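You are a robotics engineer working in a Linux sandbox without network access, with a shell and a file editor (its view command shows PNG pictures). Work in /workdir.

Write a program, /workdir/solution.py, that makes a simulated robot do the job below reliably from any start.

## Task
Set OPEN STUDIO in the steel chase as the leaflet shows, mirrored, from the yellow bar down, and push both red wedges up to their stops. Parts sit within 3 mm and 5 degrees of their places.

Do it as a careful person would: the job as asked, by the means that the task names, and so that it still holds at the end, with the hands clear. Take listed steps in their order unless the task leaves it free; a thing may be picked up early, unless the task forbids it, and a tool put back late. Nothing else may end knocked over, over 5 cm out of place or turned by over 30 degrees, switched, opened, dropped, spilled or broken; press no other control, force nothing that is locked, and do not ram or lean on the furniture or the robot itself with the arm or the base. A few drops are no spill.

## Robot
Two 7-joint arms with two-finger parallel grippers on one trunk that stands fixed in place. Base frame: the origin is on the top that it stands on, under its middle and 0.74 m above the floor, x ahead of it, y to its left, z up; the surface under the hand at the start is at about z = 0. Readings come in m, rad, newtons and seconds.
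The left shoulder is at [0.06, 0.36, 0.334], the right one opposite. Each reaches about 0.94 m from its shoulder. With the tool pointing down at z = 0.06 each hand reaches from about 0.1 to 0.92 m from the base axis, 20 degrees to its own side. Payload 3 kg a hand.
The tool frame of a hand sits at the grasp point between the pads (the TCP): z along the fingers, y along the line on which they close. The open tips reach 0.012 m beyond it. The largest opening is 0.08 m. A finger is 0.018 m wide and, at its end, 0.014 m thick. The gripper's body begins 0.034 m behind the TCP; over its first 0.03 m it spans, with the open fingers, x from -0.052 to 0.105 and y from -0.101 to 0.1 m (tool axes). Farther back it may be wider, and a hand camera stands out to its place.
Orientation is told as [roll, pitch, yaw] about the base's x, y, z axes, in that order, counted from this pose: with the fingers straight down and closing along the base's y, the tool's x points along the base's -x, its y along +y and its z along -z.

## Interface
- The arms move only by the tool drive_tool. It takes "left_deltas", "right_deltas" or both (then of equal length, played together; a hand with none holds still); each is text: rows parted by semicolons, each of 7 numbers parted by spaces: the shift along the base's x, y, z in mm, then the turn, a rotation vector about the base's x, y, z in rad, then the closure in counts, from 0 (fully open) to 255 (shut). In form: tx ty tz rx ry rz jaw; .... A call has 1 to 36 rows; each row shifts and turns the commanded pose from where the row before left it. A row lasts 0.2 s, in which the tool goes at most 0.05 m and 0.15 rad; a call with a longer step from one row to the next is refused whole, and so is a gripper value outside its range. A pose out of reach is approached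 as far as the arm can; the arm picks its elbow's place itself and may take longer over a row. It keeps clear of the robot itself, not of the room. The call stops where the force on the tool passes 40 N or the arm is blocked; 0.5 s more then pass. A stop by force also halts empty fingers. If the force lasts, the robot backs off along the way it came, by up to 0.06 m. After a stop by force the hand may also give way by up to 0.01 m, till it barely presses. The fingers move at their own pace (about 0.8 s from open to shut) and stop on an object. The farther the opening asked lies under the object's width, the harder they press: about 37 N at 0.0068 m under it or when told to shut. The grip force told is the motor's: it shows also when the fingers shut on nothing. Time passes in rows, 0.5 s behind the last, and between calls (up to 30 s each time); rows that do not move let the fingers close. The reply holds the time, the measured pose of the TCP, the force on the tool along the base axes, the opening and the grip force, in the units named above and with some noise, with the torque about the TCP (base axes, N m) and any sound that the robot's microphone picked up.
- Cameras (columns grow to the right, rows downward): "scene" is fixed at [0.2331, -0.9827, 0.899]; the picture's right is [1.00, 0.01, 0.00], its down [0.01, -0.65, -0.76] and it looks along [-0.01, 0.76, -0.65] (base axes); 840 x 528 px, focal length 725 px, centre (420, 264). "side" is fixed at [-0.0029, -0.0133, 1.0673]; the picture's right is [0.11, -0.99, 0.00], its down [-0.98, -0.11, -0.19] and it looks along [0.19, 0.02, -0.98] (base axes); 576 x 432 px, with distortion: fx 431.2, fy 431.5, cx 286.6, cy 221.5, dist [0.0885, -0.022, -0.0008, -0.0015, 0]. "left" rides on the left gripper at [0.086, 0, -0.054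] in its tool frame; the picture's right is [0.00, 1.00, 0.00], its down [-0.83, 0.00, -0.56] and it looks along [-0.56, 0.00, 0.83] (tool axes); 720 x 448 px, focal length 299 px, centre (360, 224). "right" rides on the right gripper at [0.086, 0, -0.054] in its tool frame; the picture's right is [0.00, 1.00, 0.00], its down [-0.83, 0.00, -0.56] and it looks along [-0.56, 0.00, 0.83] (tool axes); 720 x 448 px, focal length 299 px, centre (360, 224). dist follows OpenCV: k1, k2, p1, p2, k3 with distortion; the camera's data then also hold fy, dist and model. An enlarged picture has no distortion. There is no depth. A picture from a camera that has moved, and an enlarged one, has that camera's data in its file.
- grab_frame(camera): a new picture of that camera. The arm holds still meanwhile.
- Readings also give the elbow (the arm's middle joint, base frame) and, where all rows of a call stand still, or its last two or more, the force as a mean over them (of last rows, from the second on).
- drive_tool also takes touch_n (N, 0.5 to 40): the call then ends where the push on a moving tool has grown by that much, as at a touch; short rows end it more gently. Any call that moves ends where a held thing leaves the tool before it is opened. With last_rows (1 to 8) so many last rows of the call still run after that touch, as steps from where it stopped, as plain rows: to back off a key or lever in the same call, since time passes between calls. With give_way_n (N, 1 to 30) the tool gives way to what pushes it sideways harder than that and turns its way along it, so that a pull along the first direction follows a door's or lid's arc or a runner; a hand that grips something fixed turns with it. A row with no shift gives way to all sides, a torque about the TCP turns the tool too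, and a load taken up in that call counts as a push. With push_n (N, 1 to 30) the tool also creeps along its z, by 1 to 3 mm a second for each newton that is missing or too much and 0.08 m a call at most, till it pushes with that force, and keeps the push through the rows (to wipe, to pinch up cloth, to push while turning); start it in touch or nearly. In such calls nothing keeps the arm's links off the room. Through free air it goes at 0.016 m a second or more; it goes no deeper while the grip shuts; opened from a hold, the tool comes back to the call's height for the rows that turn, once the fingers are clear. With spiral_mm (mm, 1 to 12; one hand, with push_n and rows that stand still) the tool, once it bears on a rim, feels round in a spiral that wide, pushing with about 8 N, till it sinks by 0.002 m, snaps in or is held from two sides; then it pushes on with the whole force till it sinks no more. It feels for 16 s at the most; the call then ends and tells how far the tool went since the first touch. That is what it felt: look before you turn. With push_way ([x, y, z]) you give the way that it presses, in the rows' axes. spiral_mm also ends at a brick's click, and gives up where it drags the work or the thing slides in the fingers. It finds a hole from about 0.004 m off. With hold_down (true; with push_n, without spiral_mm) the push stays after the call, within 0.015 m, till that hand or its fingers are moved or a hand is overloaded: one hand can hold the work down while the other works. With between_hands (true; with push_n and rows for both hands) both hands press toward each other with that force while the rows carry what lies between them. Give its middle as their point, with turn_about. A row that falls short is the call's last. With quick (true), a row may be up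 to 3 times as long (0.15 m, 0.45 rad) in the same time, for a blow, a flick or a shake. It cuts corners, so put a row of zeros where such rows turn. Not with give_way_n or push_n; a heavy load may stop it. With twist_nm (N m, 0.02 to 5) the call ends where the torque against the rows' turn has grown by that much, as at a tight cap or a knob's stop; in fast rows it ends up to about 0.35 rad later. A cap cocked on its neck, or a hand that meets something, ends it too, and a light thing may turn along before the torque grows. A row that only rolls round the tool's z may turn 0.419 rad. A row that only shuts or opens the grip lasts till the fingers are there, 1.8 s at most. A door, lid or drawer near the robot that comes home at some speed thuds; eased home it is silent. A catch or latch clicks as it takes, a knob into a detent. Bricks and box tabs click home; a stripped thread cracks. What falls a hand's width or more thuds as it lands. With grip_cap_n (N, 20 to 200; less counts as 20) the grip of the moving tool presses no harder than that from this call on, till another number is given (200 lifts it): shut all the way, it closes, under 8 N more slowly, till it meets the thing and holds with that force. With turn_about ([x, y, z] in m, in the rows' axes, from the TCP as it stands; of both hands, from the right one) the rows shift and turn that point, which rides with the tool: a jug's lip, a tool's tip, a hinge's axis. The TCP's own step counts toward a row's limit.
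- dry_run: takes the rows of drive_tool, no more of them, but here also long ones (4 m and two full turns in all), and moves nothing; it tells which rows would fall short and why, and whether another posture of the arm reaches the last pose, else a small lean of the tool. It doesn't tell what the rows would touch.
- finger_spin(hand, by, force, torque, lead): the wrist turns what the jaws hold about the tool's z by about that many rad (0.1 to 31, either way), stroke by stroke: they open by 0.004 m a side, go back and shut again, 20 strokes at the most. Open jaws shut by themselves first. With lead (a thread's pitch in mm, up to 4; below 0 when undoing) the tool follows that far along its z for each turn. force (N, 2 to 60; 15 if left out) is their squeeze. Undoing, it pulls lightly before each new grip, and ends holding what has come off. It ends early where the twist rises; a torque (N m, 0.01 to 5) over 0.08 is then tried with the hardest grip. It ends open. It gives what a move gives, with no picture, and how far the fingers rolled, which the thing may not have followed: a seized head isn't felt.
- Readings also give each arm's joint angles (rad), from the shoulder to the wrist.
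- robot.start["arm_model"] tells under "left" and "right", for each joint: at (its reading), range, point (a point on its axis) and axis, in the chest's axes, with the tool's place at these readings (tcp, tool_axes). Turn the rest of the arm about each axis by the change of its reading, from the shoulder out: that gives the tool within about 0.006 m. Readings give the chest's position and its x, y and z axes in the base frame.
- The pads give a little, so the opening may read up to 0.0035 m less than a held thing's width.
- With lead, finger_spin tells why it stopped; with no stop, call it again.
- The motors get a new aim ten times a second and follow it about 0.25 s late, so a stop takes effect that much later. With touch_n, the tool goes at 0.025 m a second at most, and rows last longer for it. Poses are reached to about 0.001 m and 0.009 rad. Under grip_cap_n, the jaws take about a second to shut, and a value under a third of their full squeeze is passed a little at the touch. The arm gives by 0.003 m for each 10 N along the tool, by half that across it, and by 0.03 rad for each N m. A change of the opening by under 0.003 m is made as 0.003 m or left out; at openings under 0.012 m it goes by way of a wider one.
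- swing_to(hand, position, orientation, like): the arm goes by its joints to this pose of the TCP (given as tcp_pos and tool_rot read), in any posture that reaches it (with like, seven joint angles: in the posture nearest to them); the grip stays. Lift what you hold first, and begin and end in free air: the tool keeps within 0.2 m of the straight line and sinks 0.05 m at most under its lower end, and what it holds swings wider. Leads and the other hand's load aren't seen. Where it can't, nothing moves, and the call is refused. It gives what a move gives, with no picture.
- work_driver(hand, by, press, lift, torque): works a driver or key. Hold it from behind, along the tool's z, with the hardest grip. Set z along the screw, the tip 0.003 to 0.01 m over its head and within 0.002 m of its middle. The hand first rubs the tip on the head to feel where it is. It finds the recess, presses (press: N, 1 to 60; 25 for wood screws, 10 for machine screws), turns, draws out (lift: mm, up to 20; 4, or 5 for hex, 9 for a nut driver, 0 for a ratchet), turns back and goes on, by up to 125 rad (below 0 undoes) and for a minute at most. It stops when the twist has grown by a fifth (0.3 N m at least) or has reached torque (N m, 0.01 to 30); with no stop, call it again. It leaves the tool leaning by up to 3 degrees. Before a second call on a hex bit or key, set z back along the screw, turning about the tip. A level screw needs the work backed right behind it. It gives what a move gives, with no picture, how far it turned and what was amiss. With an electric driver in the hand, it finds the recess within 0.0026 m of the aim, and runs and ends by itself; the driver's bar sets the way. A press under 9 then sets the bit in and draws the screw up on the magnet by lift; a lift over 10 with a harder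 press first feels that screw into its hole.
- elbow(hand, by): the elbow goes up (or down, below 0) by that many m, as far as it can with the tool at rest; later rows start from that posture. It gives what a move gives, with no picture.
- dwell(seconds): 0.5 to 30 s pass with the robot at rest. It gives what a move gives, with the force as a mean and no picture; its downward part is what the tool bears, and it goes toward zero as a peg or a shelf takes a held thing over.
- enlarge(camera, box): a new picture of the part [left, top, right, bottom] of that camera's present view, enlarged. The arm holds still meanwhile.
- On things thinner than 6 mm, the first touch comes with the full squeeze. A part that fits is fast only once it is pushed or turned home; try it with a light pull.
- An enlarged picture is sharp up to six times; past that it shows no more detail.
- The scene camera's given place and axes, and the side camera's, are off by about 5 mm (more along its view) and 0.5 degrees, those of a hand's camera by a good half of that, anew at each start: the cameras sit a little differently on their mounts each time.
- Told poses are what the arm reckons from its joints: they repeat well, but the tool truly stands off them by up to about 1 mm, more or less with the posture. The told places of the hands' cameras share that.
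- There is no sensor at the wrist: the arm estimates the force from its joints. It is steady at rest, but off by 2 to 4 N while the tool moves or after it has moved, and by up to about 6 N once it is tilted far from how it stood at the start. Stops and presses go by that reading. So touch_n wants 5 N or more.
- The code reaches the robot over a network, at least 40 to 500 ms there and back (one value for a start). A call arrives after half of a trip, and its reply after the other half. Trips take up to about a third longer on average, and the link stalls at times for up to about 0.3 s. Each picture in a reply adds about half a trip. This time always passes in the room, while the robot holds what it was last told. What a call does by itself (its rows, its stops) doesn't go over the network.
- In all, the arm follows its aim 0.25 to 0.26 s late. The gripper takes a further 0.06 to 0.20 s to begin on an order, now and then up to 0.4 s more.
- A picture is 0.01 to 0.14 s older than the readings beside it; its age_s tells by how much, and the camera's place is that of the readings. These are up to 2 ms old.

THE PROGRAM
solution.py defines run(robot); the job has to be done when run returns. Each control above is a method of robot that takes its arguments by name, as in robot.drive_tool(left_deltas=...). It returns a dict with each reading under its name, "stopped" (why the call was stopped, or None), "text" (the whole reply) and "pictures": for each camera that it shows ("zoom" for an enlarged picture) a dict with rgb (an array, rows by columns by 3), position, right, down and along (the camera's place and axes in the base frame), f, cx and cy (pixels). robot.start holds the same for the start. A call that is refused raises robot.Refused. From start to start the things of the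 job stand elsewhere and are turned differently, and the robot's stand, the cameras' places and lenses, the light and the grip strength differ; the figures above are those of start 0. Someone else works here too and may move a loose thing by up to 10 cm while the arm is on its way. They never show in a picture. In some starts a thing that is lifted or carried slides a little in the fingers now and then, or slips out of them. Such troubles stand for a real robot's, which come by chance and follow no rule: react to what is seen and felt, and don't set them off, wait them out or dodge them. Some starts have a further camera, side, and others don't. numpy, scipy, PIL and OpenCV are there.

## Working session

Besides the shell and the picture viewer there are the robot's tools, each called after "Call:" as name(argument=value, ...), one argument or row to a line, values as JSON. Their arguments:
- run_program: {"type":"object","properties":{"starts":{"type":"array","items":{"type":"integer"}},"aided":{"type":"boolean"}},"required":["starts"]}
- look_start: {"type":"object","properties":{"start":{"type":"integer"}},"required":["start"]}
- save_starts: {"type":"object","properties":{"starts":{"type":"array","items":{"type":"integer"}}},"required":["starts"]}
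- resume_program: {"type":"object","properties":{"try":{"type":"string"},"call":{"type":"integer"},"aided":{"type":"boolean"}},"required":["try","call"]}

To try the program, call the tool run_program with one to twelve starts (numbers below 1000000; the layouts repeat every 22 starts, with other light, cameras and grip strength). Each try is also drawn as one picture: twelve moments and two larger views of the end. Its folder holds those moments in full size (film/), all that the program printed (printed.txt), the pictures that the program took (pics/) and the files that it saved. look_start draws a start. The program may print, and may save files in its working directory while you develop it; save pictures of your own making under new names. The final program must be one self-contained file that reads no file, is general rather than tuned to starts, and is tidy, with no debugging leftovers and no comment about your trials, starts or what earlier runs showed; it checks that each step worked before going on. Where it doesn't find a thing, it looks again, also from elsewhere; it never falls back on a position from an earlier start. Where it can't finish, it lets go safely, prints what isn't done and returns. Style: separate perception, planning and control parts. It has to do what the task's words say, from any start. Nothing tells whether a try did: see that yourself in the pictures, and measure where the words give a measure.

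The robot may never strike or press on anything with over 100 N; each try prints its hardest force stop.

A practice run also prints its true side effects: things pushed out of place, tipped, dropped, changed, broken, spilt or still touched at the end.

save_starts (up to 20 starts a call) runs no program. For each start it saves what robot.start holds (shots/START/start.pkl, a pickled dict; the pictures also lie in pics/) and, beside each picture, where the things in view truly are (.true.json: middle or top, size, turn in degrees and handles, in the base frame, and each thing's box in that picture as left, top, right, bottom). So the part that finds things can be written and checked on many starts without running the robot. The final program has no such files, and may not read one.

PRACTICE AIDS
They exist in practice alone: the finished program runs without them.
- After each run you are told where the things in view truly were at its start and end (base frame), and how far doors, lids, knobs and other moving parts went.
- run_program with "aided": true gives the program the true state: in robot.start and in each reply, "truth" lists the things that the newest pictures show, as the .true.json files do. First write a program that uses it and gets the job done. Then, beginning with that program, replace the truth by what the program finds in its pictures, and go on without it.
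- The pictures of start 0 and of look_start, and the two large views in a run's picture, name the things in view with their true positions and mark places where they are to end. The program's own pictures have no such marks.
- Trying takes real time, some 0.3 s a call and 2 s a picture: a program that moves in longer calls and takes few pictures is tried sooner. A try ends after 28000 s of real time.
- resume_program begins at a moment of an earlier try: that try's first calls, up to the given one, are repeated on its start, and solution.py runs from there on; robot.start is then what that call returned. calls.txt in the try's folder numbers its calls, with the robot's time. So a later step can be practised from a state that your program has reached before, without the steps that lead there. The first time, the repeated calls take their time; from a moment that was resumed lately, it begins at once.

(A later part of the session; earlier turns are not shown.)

```bash
cd /workdir && cat src/c4_bench.py dev/tail.py dev/replay.py build.py
```

```text
# =====================================================================================
# Perception: what is known of the bench, and how new pictures bring it up to date.
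# =====================================================================================

CLOSE_REACHES = (3, 2, 1.5, 1, 0.7)


def find_in_hand(view, tool, load):
    """Fit a held part (its pose is in the tool's frame); it may have slid or turned between the pads."""
    views, guesses = [view.within(tool)], []
    for x, z, angle in [(0, 0, 0), *itertools.product((0, -5, 5), (0, -4, 4, 8), (0, -12, 12))]:
        guess = Thing(load.kind, pose([x * MM, 0, z * MM], rot(Y, angle * DEG)) @ load.pose)
        fit(views, {guess: spread((3, 0.7, 3), (1, 8, 1)) if guesses else spread((1.5, 0.7, 0.7), (1, 2, 1))}, CLOSE_REACHES)
        guesses.append(((agreement(views, guess) or 0) - 0.03 * bool(guesses), guess))
        if guesses[0][0] > 0.8:
            break
    share, guess = max(guesses, key=lambda guess: guess[0])
    return guess if share > 0.45 else None


class Bench:
    """The slab, the chase, the leaflet and the parts; lost holds the kinds of parts that have gone missing."""

    def __init__(self, chase, views):
        self.chase, self.slab = chase, find_slab(views, chase)
        self.leaflets = [leaflet for leaflet in [find_leaflet(views, self.slab)] if leaflet]
        self.parts, self.lost = [], []

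    def things(self, without=None):
        return [Thing(TABLE), Thing(ROBOT_FEET), Thing(MAST), self.slab, self.chase, *self.leaflets,
                *[part for part in self.parts if part is not without]]

    def obstacles(self, without=None):
        return Obstacles(self.things(without))

    def in_chase(self, part):
        return (abs(apply(inverse(self.chase.pose), part.middle)[:2]) < (CHASE_WIDTH / 2 + 0.02, CHASE_LENGTH / 2 + 0.02)).all()

    def offset(self, part, slot):
        """The shift and turn of a part from its home in a slot, in the chase's axes."""
        return difference(slot.home, aligned(part.kind, inverse(self.chase.pose) @ part.pose, slot.home))

    def seated(self, slot):
        """The part that lies flat in a slot, or on its way from the entry to it."""
        run = np.minimum(slot.entry[:3, 3] - slot.home[:3, 3], 0)
        for part in self.parts:
            if part.kind is slot.kind:
                offset = self.offset(part, slot)
                shift = offset[:3] - np.clip(offset[:3], run, 0)
                if (abs(shift) < np.array([7, 12, 3]) * MM).all() and (abs(offset[3:]) < np.array([6, 6, 14]) * DEG).all():
                    return part
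        return None

    def move_chase(self, frame):
        for part in filter(self.in_chase, self.parts):
            part.pose = frame @ inverse(self.chase.pose) @ part.pose
        self.chase.pose = frame

    def follow_chase(self, views, screens=()):
        """Fit the chase, which lies loose, to some close views; False if it isn't about where it was."""
        chase = Thing(CHASE, pose([*self.chase.middle[:2], CHASE_FLOOR], rot(Z, heading(self.chase.pose[:, 0]))))
        screens = [*screens, *self.parts]
        fit(views, {chase: spread((4, 4, 0.7), (0.1, 0.1, 3))}, (4, *CLOSE_REACHES), screens)
        if (agreement(views, chase, screens) or 0) < 0.45:
            return False
        self.move_chase(chase.pose)
        return True

    def follow(self, views, part, screens=(), shifts=(0,)):
        """Fit a part that lies as it did, starting from some shifts of it; False if it doesn't show there."""
        screens = [self.chase, *screens, *[near for near in self.parts if near is not part and math.dist(near.middle, part.middle) < 0.13]]
        views = [view for view in views if view.commands(part.middle)]
        guesses = [Thing(part.kind, shifted(part.pose, shift)) for shift in shifts]
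        for guess in guesses:
            fit(views, {guess: spread((1.5, 1.5, 0.2), (0.1, 0.1, 3))}, CLOSE_REACHES[1:], screens)
        shares = [agreement(views, guess, screens) for guess in guesses]
        if None in shares:
            return True
        if max(shares) > 0.4:
            part.pose = guesses[np.argmax(shares)].pose
        return max(shares) > 0.4

    def refit(self, views, part, kinds=()):
        """Read a part anew about where it was, as its own kind or as any of some kinds; None if it is gone."""
        search = Search(views, self, kinds or [part.kind], part)
        best = search.polished(part.kind, part.pose)
        if kinds or not best.beyond_doubt:
            rivals = search.rival_readings(best.thing)
            if kinds or best.edges < 0.65:
                rivals += search.identify(part.kind.colour, part.middle[:2])
            rival = likeliest(rivals)
            best = rival if rival and rival.merit > best.merit + 0.05 * (not kinds) else best
        if best.edges < 0.5 or best.fill < 0.15:
            self.parts.remove(part)
            self.lost.append(part.kind)
            return None
        part.kind, part.pose = best.thing.kind, aligned(best.thing.kind, best.thing.pose, part.pose)
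        return best

    def discover(self, views, kinds):
        for part in Search(views, self, kinds).discover():
            self.parts.append(part)
            if part.kind in self.lost:
                self.lost.remove(part.kind)

    def revise(self, views):
        """Check all that some wide views show well, and seek the lost parts in them."""
        if any(view.commands(self.chase.middle) for view in views) and not self.follow_chase(views):
            for chase in filter(None, map(spot_chase, views)):
                self.move_chase(chase.pose)
            self.follow_chase(views)
        for part in [part for part in self.parts if not self.follow(views, part)]:
            self.refit([view for view in views if view.commands(part.middle)], part)
        if self.lost:
            self.discover(views, tuple(self.lost))


# ---------------- development only: trace and record ----------------
import pickle as _pickle, time as _time, traceback as _tb
_LOG, _REC, _SNAP = [], [], []
_KINDS = {k.name: k for k in ALL_KINDS}
def _f(v, k=1000, n=1): return '[' + ' '.join(f'{x*k:.{n}f}' for x in np.ravel(v)) + ']'
def _say(*a): _LOG.append(f'{_now[0]:6.0f} c{len(_REC):<4d}' + ' '.join(map(str, a)))
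_now = [0]
class _Rec:
    def __init__(self, robot): self.r, self.start, self.Refused = robot, robot.start, robot.Refused
    def __getattr__(self, name):
        def call(**kw):
            try: out = getattr(self.r, name)(**kw)
            except self.r.Refused as e:
                _REC.append((name, kw, str(e))); _say('REFUSED', name, str(e)[:200]); raise
            keep = {k: v for k, v in out.items() if k != 'truth'}
            if keep.get('pictures'):
                keep['pictures'] = {c: {**p, 'rgb': cv2.imencode('.png', p['rgb'])[1]} for c, p in keep['pictures'].items()}
            _REC.append((name, kw, keep)); _now[0] = out.get('time', _now[0])
            if out.get('stopped'): _say('   STOP', name, out['stopped'])
            return out
        return call
def _wrap(cls, name, before=None, after=None):
    old = getattr(cls, name)
    def new(self, *a, **k):
        if before: before(self, *a, **k)
        out = old(self, *a, **k)
        if after: after(self, out, *a, **k)
        return out
    setattr(cls, name, new)
def _offs(c):
    return ' '.join(f"{s.kind.name[:2]}{_f(c.bench.offset(p, s)[[0, 1]])}{c.bench.offset(p, s)[5]/DEG:.1f}" for s in c.slots if (p := c.bench.seated(s)))
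def _snap(c):
    b = c.bench
    if b: _SNAP.append(dict(call=len(_REC), chase=b.chase.pose, slab=b.slab.pose, leaflets=[l.pose for l in b.leaflets], lost=[k.name for k in b.lost],
        parts=[(p.kind.name, p.pose, ([k.name for k in p.doubts], p.inspected)) for p in b.parts], cams={s: (m.error, m.grey, m.table) for s, m in c.hands.cameras.items()},
        load=c.load and (c.load.side, c.load.part.kind.name, c.load.part.pose, c.load.width), state={k: v for k, v in c.hands.state.items() if k not in ('pictures', 'truth')},
        jaws=dict(c.hands.jaws), unclear=c.unclear))
_C = []
_wrap(Hands, 'view', before=lambda h, *a, **k: _snap(_C[0]))
_wrap(Compositor, 'step', before=lambda c: (_snap(c), _SNAP and _SNAP[-1].update(step=True), _flush(False)))
_wrap(Compositor, 'survey', after=lambda c, o: _say('SURVEY', c.bench and ' '.join(p.kind.name[:3] + '?' * bool(p.doubts) for p in c.bench.parts), *[_f(difference(np.eye(4), m.error)) for m in c.hands.cameras.values()]))
_wrap(Compositor, 'inspect', before=lambda c, p: _say('inspect', p.kind.name, _f(p.middle, n=0), _f(p.pose[:3, 2], 1)), after=lambda c, o, p: _say('   ->', p.kind.name, _f(p.middle, n=0), _f(p.pose[:3, 2], 1), p in c.bench.parts))
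_wrap(Compositor, 'look_around', after=lambda c, o: _say('LOOKED lost:', [k.name for k in c.bench.lost], _offs(c) if c.checked else ''))
_wrap(Compositor, 'pick', before=lambda c, m: _say('PICK', m.part.kind.name, _f(m.part.middle, n=0), m.pick.side, 'set' if m.slot else 'relay' if m.relay else 'lay', f"cost {m.cost:.1f} tilt {tilt(m.pick.tool)/DEG:.0f}/{tilt(m.put.tool)/DEG:.0f} w{m.grasp['width']*1000:.0f}", _f(m.grasp['hold'][:3, 3])),
      after=lambda c, o, m: _say('   picked' if o else '   REPLAN', f'{c.hands.opening(m.pick.side)*1000:.1f}'))
_wrap(Compositor, 'push', before=lambda c, p, s, a: _say('  push', p.kind.name[:3], 'xy'[a], _f(c.bench.offset(p, s)[:2]), f'{c.bench.offset(p, s)[5]/DEG:.1f}'),
      after=lambda c, o, p, s, a: _say('     ->', _f(c.bench.offset(p, s)[:2]), f'{c.bench.offset(p, s)[5]/DEG:.1f}', 'chase', _f(c.bench.chase.middle)))
_wrap(Bench, 'refit', after=lambda b, o, v, p, k=(): _say('   refit', p.kind.name[:3], o and f'e{o.edges:.2f} f{o.fill:.2f} l{o.legibility:.2f} lean {lean(p.pose)/DEG:.0f}', _f(p.middle - _was[0])), before=lambda b, v, p, k=(): _was.__setitem__(0, p.middle))
_was = [0]
_old_fih = find_in_hand
def find_in_hand(view, tool, load):
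    out = _old_fih(view, tool, load)
    _say('   in hand', out and (_f(difference(load.pose, out.pose)[:3]) + _f(difference(load.pose, out.pose)[3:], 1 / DEG) + f' {agreement([view.within(tool)], out):.2f}'))
    return out
_old_print = print
def print(*a):
    _say('##', *a); _old_print(f'{_now[0]:.0f}s', *[str(x)[:150] for x in a])
def _flush(all=True):
    open('trace.txt', 'w').write('\n'.join(_LOG) + '\n')
    if all: _pickle.dump(dict(rec=_REC, snap=_SNAP, start=_START[0]), open('rec.pkl', 'wb'))
_START = []
def restore(c, s):
    b = c.bench = Bench.__new__(Bench)
    b.chase, b.slab, b.leaflets = Thing(CHASE, s['chase']), Thing(SLAB, s['slab']), [Thing(LEAFLET, l) for l in s['leaflets']]
    b.parts, b.lost = [Thing(_KINDS[k], p, [_KINDS[x] for x in d[0]], d[1]) for k, p, d in s['parts']], [_KINDS[k] for k in s['lost']]
    for side, (e, g, t) in s['cams'].items(): c.hands.cameras[side] = Camera(e, g, t)
    c.load = s['load'] and Load(s['load'][0], Thing(_KINDS[s['load'][1]], s['load'][2]), s['load'][3])
    c.hands.state, c.hands.jaws, c.unclear = s['state'], dict(s['jaws']), s['unclear']
_old_init = Compositor.__init__
def _init(c, robot):
    _old_init(c, robot); _C[:] = [c]
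    if _RESUME:
        s = _pickle.loads(_RESUME); restore(c, s); c.surveys = 1
        if not robot.start.get('pictures') or 'left' not in robot.start['pictures']: robot.start = {**robot.start, 'pictures': {k: {'rgb': np.zeros((448, 720, 3), np.uint8)} for k in SIDES}}
Compositor.__init__ = _init
_old_run = run
def run(robot):
    _START.append({k: v for k, v in robot.start.items() if k != 'truth'})
    try: _old_run(_Rec(robot))
    except Exception:
        _say(_tb.format_exc()); _old_print(_tb.format_exc()[-900:])
    finally:
        if _C and _C[0].bench: _snap(_C[0]); _say('END', _offs(_C[0]), 'chase', _f(_C[0].bench.chase.middle))
        _flush()
import sys; sys.path.insert(0,'/workdir/dev')
from data import *
import types
KINDS={k.name:k for k in ALL_KINDS}
def load(run):
    R=pickle.load(open(glob.glob(f'/workdir/runs/{run}/rec.pkl')[0],'rb'))
    for n,kw,o in R['rec']:
        if isinstance(o,dict) and o.get('pictures'):
            for p in o['pictures'].values(): p['rgb']=cv2.imdecode(p['rgb'],1)
    return R
def at(R,call,after=False):
    """compositor as it was just before (or, after=True, at the next snapshot after) the call of this index"""
    s=[s for s in R['snap'] if s['call']>call][0] if after else ([s for s in R['snap'] if s['call']<=call] or R['snap'][:1])[-1]
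    c=Compositor(types.SimpleNamespace(start=R['start'])); b=c.bench=Bench.__new__(Bench)
    b.chase,b.slab,b.leaflets=Thing(CHASE,s['chase']),Thing(SLAB,s['slab']),[Thing(LEAFLET,l) for l in s['leaflets']]
    b.parts,b.lost=[Thing(KINDS[k],p,[KINDS[x] for x in d[0]],d[1]) for k,p,d in s['parts']],[KINDS[k] for k in s['lost']]
    for side,(e,g,t) in s['cams'].items(): c.hands.cameras[side]=Camera(e,g,t)
    c.load=s['load'] and Load(s['load'][0],Thing(KINDS[s['load'][1]],s['load'][2]),s['load'][3])
    c.hands.state,c.hands.jaws,c.unclear=s['state'],dict(s['jaws']),s['unclear']
    return c
def pics(R): return [i for i,(n,kw,o) in enumerate(R['rec']) if n=='enlarge']
def view(R,i,c):
    n,kw,o=R['rec'][i]; side=kw['camera']; h=Hands(types.SimpleNamespace(start=R['start']))
    h.state=next((x[2] for x in R['rec'][i::-1] if isinstance(x[2],dict) and 'time' in x[2] and f'{side}_tcp_pos' in x[2]),R['start'])
    v=View(o['pictures']['zoom'],c.hands.cameras[side],finger_screens(h.tool(side),h.opening(side))); v.rgb=o['pictures']['zoom']['rgb']; v.side=side; v.tool=h.tool(side)
    return v
def overlay(R,i,k=1.0):
    c=at(R,i,True); v=view(R,i,c); T=c.bench.parts+[c.bench.chase]; c0=at(R,i)
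    if c0.load: T.append(Thing(c0.load.part.kind,v.tool@(c.load or c0.load).part.pose))
    im=draw(v,T,k,screens=T); cv2.putText(im,str(i),(4,18),0,0.6,(0,0,255),2); return im
if __name__=='__main__':
    R=load(sys.argv[1]); P=pics(R)
    sel=[max(p for p in P if p<=int(a)) for a in sys.argv[2:]]
    if sel: mont([overlay(R,i,1.0 if len(sel)>1 else 2) for i in sel],'/workdir/pics/a.png',2 if len(sel)>1 else 1)
    else: print(P)
"""python3 build.py [final | dev [NAME=VALUE ...] | resume RUN CALL]"""
import glob,sys,pickle
src='\n\n'.join(open(f).read().strip('\n')+'\n' for f in sorted(glob.glob('/workdir/src/*.py')))
if sys.argv[1:2]!=['final']:
    blob=None
    if sys.argv[1:2]==['resume']:
        R=pickle.load(open(glob.glob(f'/workdir/runs/{sys.argv[2]}*/rec.pkl')[0],'rb'))
        s=[s for s in R['snap'] if s.get('step') and s['call']<=int(sys.argv[3])][-1]; blob=pickle.dumps(s); print('resume at call',s['call'])
    src+=open('/workdir/dev/tail.py').read()+f'\n_RESUME = {blob!r}\n'+''.join(a+'\n' for a in sys.argv[2:] if '=' in a)
open('/workdir/solution.py','w').write(src)
compile(src,'solution.py','exec'); print(len(src.splitlines()),'lines')
```

```bash
cd /workdir && cat src/c1_views.py src/c2_fixtures.py
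```

```text
# =====================================================================================
# Perception: pictures, and shapes fitted to the edges in them.
# =====================================================================================


@dataclass(eq=False)
class Camera:
    """What has been learnt of a hand's camera: its error on the mount and the slab's colour in it."""
    error: np.ndarray = field(default_factory=lambda: np.eye(4))
    grey: np.ndarray = None
    table: np.ndarray = None


class View:
    def __init__(self, picture, camera, screens=()):
        axes = np.column_stack([picture["right"], picture["down"], picture["along"]])
        self.told = pose(picture["position"], Rotation.from_matrix(axes).as_matrix())
        self.camera, self.screens, self.focal = camera, screens, picture["f"]
        self.centre = np.array([picture["cx"], picture["cy"]]) - 0.5
        self.levels = cv2.GaussianBlur(picture["rgb"].astype(np.float32), (0, 0), 0.8) + 12
        self.shades = np.log(self.levels)
        self.extent, self.evidence = np.array(self.shades.shape[1::-1]), None

    @property
    def frame(self):
        return self.told @ self.camera.error

    @property
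    def eye(self):
        return self.frame[:3, 3]

    def within(self, frame):
        """The same view, told in the axes of some frame."""
        view = copy.copy(self)
        view.told = inverse(frame) @ self.told
        view.screens = [Thing(screen.kind, inverse(frame) @ screen.pose) for screen in self.screens]
        return view

    def project(self, points):
        local = apply(inverse(self.frame), points)
        return local[..., :2] / np.maximum(local[..., 2:], 1e-3) * self.focal + self.centre

    def shows(self, points, margin=2):
        pixels = self.project(points)
        return ((pixels > margin) & (pixels < self.extent - margin)).all(-1)

    def commands(self, point):
        """Whether the view shows a point with its surroundings, and from well above."""
        return (self.shows(point, 25) and unit(self.eye - point)[2] > math.cos(56 * DEG)
                and not hidden(point[None], self.eye, [*self.screens, Thing(ROBOT_FEET), Thing(MAST)])[0])

    def at_height(self, pixels, height):
        """Where the rays through some pixels meet a level plane."""
        slopes = (np.asarray(pixels, float) - self.centre) / self.focal
        rays = np.concatenate([slopes, np.ones_like(slopes[..., :1])], -1) @ self.frame[:3, :3].T
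        return self.eye + rays * (height - self.eye[2]) / np.minimum(rays[..., 2:], -1e-3)


def finger_screens(tool, opening):
    """The two fingers of a hand, as things that hide what lies behind them."""
    return [Thing(FINGER_SHAPE, tool @ turn(Z, half_turn) @ pose(Y * opening / 2, np.column_stack([Y, Z, X])))
            for half_turn in (0, math.pi)]


def sample(image, pixels):
    """An image read between its pixels, at a table of places."""
    return cv2.remap(image, np.float32(pixels), None, cv2.INTER_LINEAR, borderMode=cv2.BORDER_REPLICATE)


def hidden(points, eye, things):
    mask = np.zeros(len(points), bool)
    for thing in things:
        back = inverse(thing.pose)
        local, viewpoint = apply(back, points), apply(back, eye)
        for solid in thing.kind.solids:
            mask |= solid.blocks(local, viewpoint)
    return mask


def visible_edges(view, thing, screens=()):
    """The numbers of the edge points of a thing that a view should show."""
    edges, viewpoint = thing.kind.edges, apply(inverse(thing.pose), view.eye)
    sight = unit(viewpoint - edges.points)
    first, second = (sight * edges.first).sum(1), (sight * edges.second).sum(1)
    outline = (first > 0) != (second > 0)
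    crease = (np.minimum(first, second) > 0.15) & (edges.looks == ANY_EDGE)
    points = apply(thing.pose, edges.points)
    chosen = np.flatnonzero((outline | crease) & view.shows(points, 5) & (abs((sight * edges.ways).sum(1)) < 0.95))
    for solid in thing.kind.self_screens:
        chosen = chosen[~solid.blocks(edges.points[chosen], viewpoint)]
    screens = [screen for screen in (*screens, *view.screens) if screen is not thing]
    return chosen[~hidden(points[chosen], view.eye, screens)]


@dataclass
class Trace:
    """Edge points of a thing and where a view really shows them, measured across the edges."""
    view: View
    thing: Thing
    points: np.ndarray
    across: np.ndarray
    found: np.ndarray
    strength: np.ndarray

    def misfit(self):
        """How far each point lies from its edge in the picture, in metres at the thing."""
        points = apply(self.thing.pose, self.points)
        depth = (points - self.view.eye) @ self.view.frame[:3, 2]
        return ((self.view.project(points) * self.across).sum(1) - self.found) * depth / self.view.focal

    def gradients(self):
        """How the misfits change with a nudge of the thing, and with one of the camera on its mount."""
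        points = apply(self.thing.pose, self.points)
        local = apply(inverse(self.view.frame), points)
        slope = np.column_stack([self.across, -(self.across * local[:, :2]).sum(1) / local[:, 2]])
        outward = slope @ self.view.frame[:3, :3].T
        return (np.hstack([outward, np.cross(points - self.thing.middle, outward)]),
                -np.hstack([slope, np.cross(local, slope)]))


def trace(view, thing, chosen, reach):
    """Search the picture across each chosen edge point, as far as reach, for the sharpest change."""
    edges = thing.kind.edges
    points = apply(thing.pose, edges.points[chosen])
    pixels = view.project(points)
    along = unit(view.project(points + MM * edges.ways[chosen] @ thing.pose[:3, :3].T) - pixels)
    across = along[:, ::-1] * (-1, 1)
    scale = view.focal / np.linalg.norm(points - view.eye, axis=1).mean()
    radius, blur = reach * scale + 1, max(1.0, scale * 0.3 * MM)
    offsets = np.arange(-math.ceil(2 * radius / blur) - 2, math.ceil(2 * radius / blur) + 3) * blur / 2
    line = pixels[:, None] + offsets[:, None] * across[:, None]
    profile = sum(sample(view.levels, line + step * blur * along[:, None]) for step in (-1.5, 0, 1.5))
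    change = (profile[:, 4:] - profile[:, :-4]) / profile.mean(1, keepdims=True)
    sharpness = np.where(edges.looks[chosen, None] == DARK_INSIDE, change.sum(2) / math.sqrt(3),
                         np.linalg.norm(change, axis=2))
    offsets = offsets[2:-2]
    best = (sharpness * np.exp(-0.5 * (offsets / radius) ** 2)).argmax(1).clip(1, len(offsets) - 2)
    before, peak, after = (sharpness[np.arange(len(best)), best + step] for step in (-1, 0, 1))
    fraction = np.clip(0.5 * (before - after) / np.minimum(before - 2 * peak + after, -1e-6), -2, 2)
    found = (pixels * across).sum(1) + offsets[best] + fraction * blur / 2
    return Trace(view, thing, edges.points[chosen], across, found, np.clip(peak / 0.15, 0, 1) * (abs(fraction) < 2))


def spread(shift, angle):
    """How far a pose may be off: along the three axes (mm) and about them (degrees)."""
    return np.concatenate([np.broadcast_to(shift, 3) * MM, np.broadcast_to(angle, 3) * DEG])


FREE, LEVEL, MOUNT = spread(20, 20), spread((20, 20, 0.2), (0.05, 0.05, 20)), spread((3, 3, 6), 0.5)
EDGE_NOISE = 1.2 * MM


class Adjustment:
    """Robust least squares over the poses of things (a dict of each to its spread) and of cameras."""

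    def __init__(self, things, cameras=()):
        self.things, self.cameras = things, cameras
        self.spreads = np.concatenate([*things.values(), *[MOUNT] * len(cameras)])
        self.moved = np.zeros(len(self.spreads))
        self.slots = {unknown: slice(6 * i, 6 * i + 6) for i, unknown in enumerate([*things, *cameras])}

    def improve(self, traces, tolerance):
        normal, pull = np.diag(self.spreads ** -2.0), -self.moved / self.spreads ** 2
        for traced in traces:
            misfit, rows = traced.misfit(), np.zeros((len(traced.points), len(self.spreads)))
            rows[:, self.slots[traced.thing]], of_camera = traced.gradients()
            if traced.view.camera in self.slots:
                rows[:, self.slots[traced.view.camera]] = of_camera
            weights = traced.strength / (1 + (misfit / tolerance) ** 2) / EDGE_NOISE ** 2
            normal += rows.T @ (rows * weights[:, None])
            pull -= rows.T @ (misfit * weights)
        step = np.linalg.solve(normal, pull)
        self.moved += step
        for thing in self.things:
            thing.pose = nudged(thing.pose, step[self.slots[thing]])
        for camera in self.cameras:
            camera.error = camera.error @ nudged(np.eye(4), step[self.slots[camera]])


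def fit(views, things, reaches, screens=(), cameras=()):
    """Move things onto their edges in the views, searching as far as each reach (mm) in turn."""
    adjustment = Adjustment(things, cameras)
    seen = [(view, thing, visible_edges(view, thing, screens)) for view in views for thing in things]
    for reach in reaches:
        traces = [trace(view, thing, chosen, reach * MM) for view, thing, chosen in seen if len(chosen)]
        for _ in range(3):
            adjustment.improve(traces, max(0.25, reach / 3) * MM)


def agreement(views, thing, screens=()):
    """The share of a thing's edges that the views show in their places; None if it is out of sight."""
    shares = []
    for view in views:
        chosen = visible_edges(view, thing, screens)
        if len(chosen):
            traced = trace(view, thing, chosen, 1.5 * MM)
            slack = 0.4 * MM + 0.7 * math.dist(view.eye, thing.middle) / view.focal
            shares.append(traced.strength * np.exp(-0.5 * (traced.misfit() / slack) ** 2))
    return np.concatenate(shares).mean() if sum(map(len, shares)) >= 12 else None
def tints(shades):
    """Lightness, warmth (red over blue) and greenness of colours given as logarithms."""
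    return shades @ np.float32([[1 / 3, 1, -0.5], [1 / 3, 0, 1], [1 / 3, -1, -0.5]])


def patches(mask, least):
    """The pixels (column, row) of each connected patch of a mask that has some size."""
    count, labels, stats, _ = cv2.connectedComponentsWithStats(np.uint8(mask))
    return [np.argwhere(labels == label)[:, ::-1] for label in range(1, count) if stats[label, cv2.CC_STAT_AREA] >= least]


def long_axis(points):
    """The middle, direction and length of a flat cloud of points."""
    middle = points.mean(0)
    variances, axes = np.linalg.eigh(np.cov((points - middle)[:, :2].T))
    return middle, heading(axes[:, 1]), math.sqrt(12 * variances[1])


def spot_chase(view):
    """The chase as one view shows it, found by its yellow label; None if it isn't there."""
    greenness, candidates = tints(view.shades)[..., 2], []
    for patch in patches(greenness > np.median(greenness) + 0.25, 80):
        middle, direction, length = long_axis(view.at_height(patch, CHASE_FLOOR + WALL_HEIGHT))
        for half_turn in (0, math.pi) if 45 * MM < length < 200 * MM else ():
            label = pose([*middle[:2], CHASE_FLOOR], rot(Z, direction + half_turn))
            chase = Thing(CHASE, label @ pose(-Y * (CHASE_LENGTH + WALL_THICKNESS) / 2))
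            fit([view], {chase: spread(10, (0.5, 0.5, 5))}, (5, 4, 4, 3, 2, 1.5, 1, 0.7))
            if view.shows(chase.middle, 30):
                candidates.append((agreement([view], chase) or 0, chase))
    share, chase = max(candidates, key=lambda candidate: candidate[0], default=(0, None))
    return chase if share > 0.55 else None


def find_chase(views):
    """The chase, from all the views that show it; the cameras' errors are found along with it."""
    sightings = [(view, twin) for view in views if (twin := spot_chase(view))]
    if not sightings:
        return None
    last = sightings[-1][1]
    chase = Thing(CHASE, pose([*last.middle[:2], CHASE_FLOOR], rot(Z, heading(last.pose[:, 0]))))
    traces = [replace(trace(view, twin, visible_edges(view, twin), MM), thing=chase) for view, twin in sightings]
    adjustment = Adjustment({chase: LEVEL}, list({view.camera: None for view, _ in sightings}))
    for tolerance in (10, 5, 2, 1, 0.5):
        adjustment.improve(traces, tolerance * MM)
    return chase


class Plan:
    """A level grid over a part of the table, onto which views are laid."""

    def __init__(self, low, high, pitch):
        self.xs, self.ys = (np.arange(start, end, pitch) for start, end in zip(low, high))
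        self.pitch = pitch

    def points(self, height):
        return np.dstack([*np.meshgrid(self.xs, self.ys), np.full((len(self.ys), len(self.xs)), height)])

    def mean(self, views, layers, height):
        """The mean over the views of one image layer for each, at a height; zero where none sees."""
        points = self.points(height)
        shown = [view.shows(points) for view in views]
        total = sum(sample(layer, view.project(points)) * mask for view, layer, mask in zip(views, layers, shown))
        return total / np.maximum(1, sum(shown))

    def place(self, index):
        row, column = np.unravel_index(index, (len(self.ys), len(self.xs)))
        return np.stack([self.xs[column], self.ys[row]], -1)


BENCH_LOW, BENCH_HIGH = (0.05, -0.68), (0.60, 0.68)


def greyness(view):
    """The pixels that are far less warm in colour than the table: slab, steel and paper."""
    warmth = tints(view.shades)[..., 1]
    return np.float32(warmth < np.percentile(warmth, 3) + 0.3)


def find_slab(views, chase):
    """The grey slab under the chase; its edges refine the cameras' errors."""
    plan = Plan(BENCH_LOW, BENCH_HIGH, 4 * MM)
    grey = plan.mean(views, [greyness(view) - 0.5 for view in views], SLAB_TOP)
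    window = np.int32(np.ptp(SLAB_BOX.outline, axis=0)[::-1] / plan.pitch)
    middle = plan.place(cv2.blur(grey, tuple(window), borderType=cv2.BORDER_CONSTANT).argmax())
    slab = Thing(SLAB, pose([*middle, SLAB_TOP], rot(Z, -math.pi / 2)))
    fit(views, {slab: LEVEL}, (12, 8, 5, 3))
    fit(views, {slab: LEVEL, chase: LEVEL}, (3, 2, 1.5, 1, 0.7), cameras=list({view.camera: None for view in views}))
    return slab


def find_leaflet(views, slab):
    """The leaflet on its stand beyond the slab, found by its lower edge; None if it stands out of the way."""
    plan = Plan((slab.middle[0], BENCH_LOW[1]), BENCH_HIGH, 2 * MM)
    paper, candidates = plan.mean(views, [greyness(view) for view in views], 0), []
    around = Plan((-0.061, -0.241), (0.062, 0.242), plan.pitch).points(0) + plan.pitch / 2 * (X + Y)
    for angle in np.arange(-12, 12.1) * DEG:
        behind, along, _ = np.moveaxis(around @ rot(Z, angle), 2, 0)
        pattern = np.sign(behind) * (abs(behind) < 8 * MM) * (abs(along) < LEAFLET.solids[0].high)
        match = cv2.filter2D(paper, -1, pattern / (pattern > 0).sum(), borderType=cv2.BORDER_REPLICATE)
        place = pose([*plan.place(match.argmax()), 0], rot(Z, angle) @ rot(X, math.pi / 2))
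        candidates.append((match.max(), Thing(LEAFLET, place)))
    share, leaflet = max(candidates, key=lambda candidate: candidate[0])
    return leaflet if share > 0.25 else None
```

```bash
cd /workdir && cat src/c3_parts.py
```

```text
TABLE_WARMTH = 0.39


def silhouette(view, things, margin=0):
    """The pixels of a view that some things cover."""
    mask = np.zeros(view.shades.shape[:2], np.uint8)
    for thing in things:
        for solid in thing.kind.solids:
            corners = apply(thing.pose, solid.corners)
            depths = (corners - view.eye) @ view.frame[:3, 2]
            if depths.min() < 10 * MM:
                pairs = np.array(list(itertools.product(corners, repeat=2)))
                corners = np.linspace(pairs[:, 0], pairs[:, 1], 40).reshape(-1, 3)
                corners = corners[(corners - view.eye) @ view.frame[:3, 2] > 10 * MM]
            if len(corners):
                cv2.fillConvexPoly(mask, cv2.convexHull(np.int32(np.round(view.project(corners)))), 1)
    return cv2.dilate(mask, np.ones((2 * margin + 1,) * 2, np.uint8)) > 0


def ramp(*terms):
    return np.clip(np.minimum.reduce(terms), -1, 1).astype(np.float32)


def colour_evidence(view, bench):
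    """For each colour of the parts, how much each pixel speaks for it (1) or against it (-1)."""
    colours, camera = tints(view.shades), view.camera
    masked = silhouette(view, view.screens, 6) | silhouette(view, bench.leaflets, 2)
    on_slab = silhouette(view, [bench.slab])
    ground = view.at_height(np.dstack(np.indices(masked.shape)[::-1]), 0)[..., :2]
    on_bench = ((ground > BENCH_LOW) & (ground < BENCH_HIGH)).all(2)
    bare_table = on_bench & ~masked & ~silhouette(view, [bench.slab], 3)
    bare_slab = on_slab & ~masked & ~silhouette(view, [bench.chase], 3) & (greyness(view) > 0)
    if bare_slab.mean() > 0.05 or camera.grey is None:
        camera.grey = np.median(colours[bare_slab], 0)
    if bare_table.mean() > 0.25 and bare_slab.mean() > 0.05 or camera.table is None:
        camera.table = np.median(colours[bare_table], 0) - camera.grey
    light, warm, green = cv2.split(colours - camera.grey)
    warm, green = warm * TABLE_WARMTH / camera.table[1], green * TABLE_WARMTH / camera.table[1]

    def over_table(layer):
        """A layer, less what the bare table shows nearby."""
        stride = round(min(30, 6.5 * MM * view.focal / view.eye[2]))
        filled = np.where(bare_table, layer, np.median(layer[bare_table]) if bare_table.any() else 0)
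        return layer - cv2.resize(ndimage.median_filter(filled[::stride, ::stride], 11), layer.shape[::-1])

    paleness = (over_table(cv2.GaussianBlur(green - 0.06 * warm, (0, 0), 1.5))
                + 0.05 * np.clip(over_table(light), 0, 0.3) - 0.012) / 0.008
    pale = np.where(on_slab, np.minimum((warm - 0.2) / 0.07, (green - 0.02) / 0.015), paleness)
    evidence = dict(boxwood=ramp((warm - 0.58) / 0.08, (green - 0.035) / 0.025, (0.2 - green) / 0.03),
                    red=ramp((-0.1 - green) / 0.04, (warm - 0.3) / 0.1),
                    brown=ramp((warm - 0.45) / 0.1, (0.03 - green) / 0.02, (green + 0.1) / 0.03, (-0.45 - light) / 0.15),
                    pale=ramp(pale, (0.64 - warm) / 0.06, (warm - 0.15) / 0.07))
    stroke = np.ones((round(9 * MM * view.focal / view.eye[2]) | 1,) * 2, np.uint8)
    among_wood = cv2.morphologyEx(evidence["boxwood"], cv2.MORPH_CLOSE, stroke)
    evidence["sort"] = np.maximum.reduce([evidence["boxwood"], ramp(among_wood, (-0.4 - light) / 0.15),
                                          ramp((-0.9 - light) / 0.25, (warm - 0.05) / 0.1, (green + 0.12) / 0.03),
                                          ramp((-0.75 - light) / 0.15, (warm - 0.45) / 0.1, (green + 0.1) / 0.03)])
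    return {name: layer * ~masked for name, layer in evidence.items()}


class Terrain:
    """The heights of the table and of some things on it."""

    def __init__(self, things):
        self.plan = Plan(BENCH_LOW, BENCH_HIGH, MM)
        self.heights = np.zeros((len(self.plan.ys), len(self.plan.xs)), np.float32)
        solids = [apply(thing.pose, solid.corners) for thing in things for solid in thing.kind.solids]
        for corners in sorted(solids, key=lambda corners: corners[:, 2].max()):
            outline = cv2.convexHull(np.int32(np.round((corners[:, :2] - BENCH_LOW) / MM)))
            cv2.fillConvexPoly(self.heights, outline, float(corners[:, 2].max()))
        self.heights = cv2.erode(self.heights, np.ones((3, 3), np.uint8))

    def under(self, points):
        cells = np.float32((points[..., :2] - BENCH_LOW) / MM)
        return cv2.remap(self.heights, cells, None, cv2.INTER_NEAREST, borderMode=cv2.BORDER_REPLICATE)

    def lower(self, kind, poses):
        """A stack of poses, each let down until the part touches the terrain."""
        points = carried(poses, kind.frame_points)
        return shifted(poses, (self.under(points) - points[..., 2]).max(1)[:, None] * Z)

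    def uneven(self, kind, poses):
        """For a stack of poses: whether there is a step in the ground under the part."""
        return np.ptp(self.under(carried(poses, kind.frame_points * 1.1)), axis=1) > MM


def lean(poses):
    """The angle by which parts stand off their nearest face."""
    return np.arccos(np.minimum(1, abs(poses[..., 2, :3]).max(-1)))


def levelled(frame):
    """A pose turned onto its nearest face."""
    axis = np.argmax(abs(frame[2, :3]))
    return pose(frame[:3, 3], turn_between(frame[:3, axis] * np.sign(frame[2, axis]), Z) @ frame[:3, :3])


def long_turns(kind):
    """The different poses of a kind that leave its long axis in line."""
    distinct = []
    for quarter, end in itertools.product(range(4), (0, math.pi)):
        turned = turn(np.eye(3)[np.argmax(kind.size)], quarter * math.pi / 2) @ turn(Z, end)
        if not any(np.allclose(turned, known @ symmetry) for known in distinct for symmetry in kind.symmetries):
            distinct.append(turned)
    return distinct


ROLLS = [rot(Y, quarter * math.pi / 2) for quarter in range(4)]
FACES = ROLLS + [rot(X, math.pi / 2), rot(X, -math.pi / 2)]


def legibility(kind, areas, shades):
    """For each pose: how well the dark places on each face of a sort match its inked places (-1 to 1)."""
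    def within_faces(values):
        means = (areas * values) @ kind.skin_faces / (areas @ kind.skin_faces + 1e-12)
        return values - means @ kind.skin_faces.T

    ink, dark = within_faces(np.float32(kind.skin_inked)), within_faces(-shades)
    return (areas * ink * dark).sum(1) / np.sqrt((areas * ink ** 2).sum(1) * (areas * (dark ** 2 + 0.01)).sum(1) + 1e-18)


@dataclass
class Reading:
    """A guess at a part: the area of its colour, the shares of its edges and skin that show, its legibility."""
    thing: Thing
    area: float
    edges: float
    fill: float
    legibility: float

    @property
    def merit(self):
        return 0.4 * math.log(max(self.area / MM ** 2, 1)) + self.edges + self.legibility

    @property
    def beyond_doubt(self):
        """Whether this is a broad sort whose letter shows plainly."""
        return self.edges > 0.7 and self.legibility > 0.65 and self.thing.pose[2, 2] > 0.7 and self.thing.kind is not SORTS["I"]


def likeliest(readings):
    return max(readings, key=lambda reading: reading.merit, default=None)


def aligned(kind, frame, wanted):
    """Of the poses that a part's symmetries allow, the one that is turned most like a wanted pose."""
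    return max((frame @ symmetry for symmetry in kind.symmetries), key=lambda option: (option[:3, :3] * wanted[:3, :3]).sum())


def alike(first, second):
    """Whether two guesses name the same kind, lying the same way."""
    return first.kind is second.kind and apart(aligned(first.kind, first.pose, second.pose), second.pose)[1] < 25 * DEG


class Search:
    """Finds parts in some views by matching their shapes to the colours there."""

    def __init__(self, views, bench, kinds, sought=None):
        self.views, self.chase, self.kinds, self.random = views, bench.chase, kinds, np.random.default_rng(0)
        for view in views:
            view.evidence = view.evidence or colour_evidence(view, bench)
        self.evidence = [copy.deepcopy(view.evidence) for view in views]
        self.reds = [np.ascontiguousarray(view.shades[..., 0]) for view in views]
        self.terrain, self.known = Terrain([bench.slab, bench.chase]), []
        for part in bench.parts:
            if part is not sought:
                self.explain(part)

    def explain(self, thing):
        """From now on, the pixels that a thing covers speak for no other."""
        self.known.append(thing)
        for view, evidence in zip(self.views, self.evidence):
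            mask = silhouette(view, [thing], 1)
            for layer in evidence.values():
                layer[mask] = np.minimum(layer[mask], -0.1)

    def votes(self, kind, poses, stride=1):
        """For each view that shows them: the poses' areas of skin, and the evidence and the shades on these."""
        skin = np.float32([*kind.skin[::stride].T, np.ones(len(kind.skin[::stride]))])
        for view, evidence, reds in zip(self.views, self.evidence, self.reds):
            if view.shows(poses[0, :3, 3], -kind.size.max() / 2 * view.focal / view.eye[2]):
                local = np.float32(inverse(view.frame) @ poses)[:, :3]
                points = local @ skin
                pixels = np.float32(np.dstack([points[:, axis] / points[:, 2] * view.focal + view.centre[axis] for axis in (0, 1)]))
                facing = np.einsum("nij,ni->nj", local[..., :3], -unit(local[..., 3])) @ np.float32(kind.skin_normals[::stride].T)
                votes = cv2.remap(evidence["sort" if kind.glyph else kind.colour], pixels, None, cv2.INTER_LINEAR)
                areas = np.maximum(facing, 0) * np.float32(kind.skin_areas[::stride] * stride) * (votes != 0)
                yield areas, votes, sample(reds, pixels) if stride == 1 else None

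    def cover(self, kind, poses, lettered=False):
        """For each pose: the area that the part would show in the views, weighed by the evidence there."""
        total = 0
        for areas, votes, shades in self.votes(kind, poses, 1 if lettered else 3):
            total += (areas * votes).sum(1)
            if lettered and kind.glyph:
                total += areas.sum(1) * legibility(kind, areas, shades)
        return total * (1 - 0.1 * lean(poses))

    def screens(self, thing):
        return [self.chase, *[part for part in self.known if math.dist(part.middle, thing.middle) < 0.12]]

    def evolve(self, kind, poses, rounds, brood, lettered=False):
        """Improve a stack of poses by random trials, each line on its own."""
        best = self.cover(kind, poses, lettered)
        for size in rounds:
            count = len(poses) * brood
            steps = self.random.normal(size=(count, 5)) * (self.random.random((count, 5)) < 0.6) * size * MM
            trials = np.repeat(poses, brood, 0)
            trials[:, :2, 3] += steps[:, :2]
            spins = steps[:, 2:] / (kind.size.max() / 2) * (1.5, 1.5, 1)
            trials[:, :3, :3] = Rotation.from_rotvec(spins).as_matrix() @ trials[:, :3, :3]
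            trials = self.terrain.lower(kind, trials)
            tried = self.cover(kind, trials, lettered).reshape(-1, brood)
            better = tried.max(1) > best
            poses[better] = trials[np.arange(len(poses)) * brood + tried.argmax(1)][better]
            best = np.maximum(best, tried.max(1))
        order = np.argsort(-best)
        return poses[order], best[order]

    def rough_poses(self, kind, seed):
        """The best poses of a shape that lies over a seed point, and their scores."""
        count = 1500
        faces = [face for face in FACES if abs(face[2]) @ kind.size < 60 * MM]
        spins = Rotation.from_rotvec(self.random.uniform(0, 2 * math.pi, (count, 1)) * Z).as_matrix()
        rotations = spins @ np.array(faces)[self.random.integers(len(faces), size=count)]
        offsets = self.random.uniform(-0.5, 0.5, (count, 3)) * (kind.size - 0.5 * np.median(kind.size))
        positions = np.append(seed, 0) + np.einsum("nij,nj->ni", rotations, offsets) + self.random.normal(size=(count, 3)) * 2 * MM
        poses = self.terrain.lower(kind, stacked(positions, rotations))
        poses = poses[np.argsort(-self.cover(kind, poses))[:16]]
        poses, _ = self.evolve(kind, poses, (5, 4, 3, 3), 20)
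        return self.evolve(kind, poses[:6], (3, 2, 1.5, 1, 0.7), 30)

    def reading(self, thing):
        """How well a part matches the views."""
        total, filled, legible = 1e-9, 0, 0
        for areas, votes, shades in self.votes(thing.kind, thing.pose[None]):
            total, filled = total + areas.sum(), filled + (areas * votes).sum()
            legible += areas.sum() * legibility(thing.kind, areas, shades)[0] if thing.kind.glyph else 0
        return Reading(thing, self.cover(thing.kind, thing.pose[None])[0],
                       agreement(self.views, thing, self.screens(thing)) or 0, filled / total, legible / total)

    def polished(self, kind, rough):
        """A part fitted to its edges: lying level if that matches well, else at any slant."""
        level = Thing(kind, self.terrain.lower(kind, levelled(rough)[None])[0])
        fit(self.views, {level: LEVEL}, (3, 2.5, 2, 1.5, 1, 0.7), self.screens(level))
        readings = [self.reading(level)]
        if readings[0].edges < 0.6 or self.terrain.uneven(kind, level.pose[None])[0]:
            slanted = Thing(kind, rough.copy())
            fit(self.views, {slanted: spread((3, 3, 1.5), 8)}, (3, 2.5, 2, 1.5, 1, 0.7), self.screens(slanted))
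            readings.append(self.reading(slanted))
        return max(readings, key=lambda reading: reading.merit + 0.06 * (reading.thing is level))

    def readings(self, kinds, roughs):
        """What may lie at some rough poses: each of some kinds, on each long face and either way round."""
        trials = []
        for kind in kinds:
            poses = np.array([rough @ turned for rough in roughs for turned in long_turns(kind)])
            poses, scores = self.evolve(kind, self.terrain.lower(kind, poses), (1.5, 1), 8, True)
            trials += [(score, kind, found) for found, score in zip(poses, scores)]
        trials.sort(key=lambda trial: -trial[0])
        return [self.polished(kind, self.evolve(kind, found[None], (2, 1.5, 1, 0.7), 30, True)[0][0])
                for _, kind, found in trials[:8]]

    def rival_readings(self, thing):
        """Readings that start from a good one: as another kind, another way up or a little aside."""
        if thing.kind.size.max() > 0.1:
            return [self.polished(thing.kind, thing.pose @ pose(along * MM * X)) for along in (-14, -9, -4, 4, 9, 14)]
        asides = (0, -8, 8) if thing.kind is SORTS["I"] else (0,)
        kinds = [kind for kind in self.kinds if kind.colour == thing.kind.colour] if thing.kind.glyph else [thing.kind]
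        return self.readings(kinds, [thing.pose @ pose(aside * MM * X) for aside in asides])

    def identify(self, colour, seed):
        """The readings of the part of some colour that lies over a seed point."""
        groups = [[kind for kind in family if kind in self.kinds] for family in FAMILIES if family[0].colour == colour]
        roughs = [(*self.rough_poses(group[0], seed), group) for group in groups if group]
        most = max(scores[0] for _, scores, _ in roughs)
        readings = [reading for poses, scores, group in roughs if scores[0] > max(0.75 * most, 200 * MM ** 2)
                    for reading in self.readings(group, poses[:1])]
        best = likeliest(readings)
        return readings + self.rival_readings(best.thing) if best and not best.beyond_doubt else readings

    def seeds(self, colour):
        """Places where a colour shows that no known part explains, strongest first."""
        plan = Plan(BENCH_LOW, BENCH_HIGH, 2 * MM)
        tried = np.zeros((len(plan.ys), len(plan.xs)), np.uint8)
        for _ in range(40):
            layers = [np.maximum(evidence[colour], 0) for evidence in self.evidence]
            peaks = cv2.GaussianBlur(np.float32(plan.mean(self.views, layers, 0.02)), (0, 0), 3) * (1 - tried)
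            if peaks.max() < 0.22:
                return
            cv2.circle(tried, np.unravel_index(peaks.argmax(), peaks.shape)[::-1], 8, 1, -1)
            yield plan.place(peaks.argmax())

    def discover(self):
        """The parts in the views that aren't known yet: first the plain cases, then the doubtful ones."""
        for least_edges, least_fill in ((0.62, 0.3), (0.5, 0.2)):
            for colour in dict.fromkeys(kind.colour for kind in ALL_KINDS if kind in self.kinds):
                for seed in self.seeds(colour):
                    readings = self.identify(colour, seed)
                    best = likeliest(readings)
                    if best and best.edges > least_edges and best.fill > least_fill:
                        rival = likeliest([reading for reading in readings if not alike(reading.thing, best.thing)])
                        unclear = best.thing.pose[2, 2] < 0.7 or bool(rival and best.merit - rival.merit < 0.12)
                        best.thing.doubts = self.kinds if best.thing.kind.glyph and unclear else ()
                        self.explain(best.thing)
                        yield best.thing


FAMILIES = [[WEDGE], [SORTS[letter] for letter in "SOPENTUDHL"], [SORTS["I"]], [STICK], [SPACER], [REGLET]]
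ALL_KINDS = [kind for family in FAMILIES for kind in family]
```

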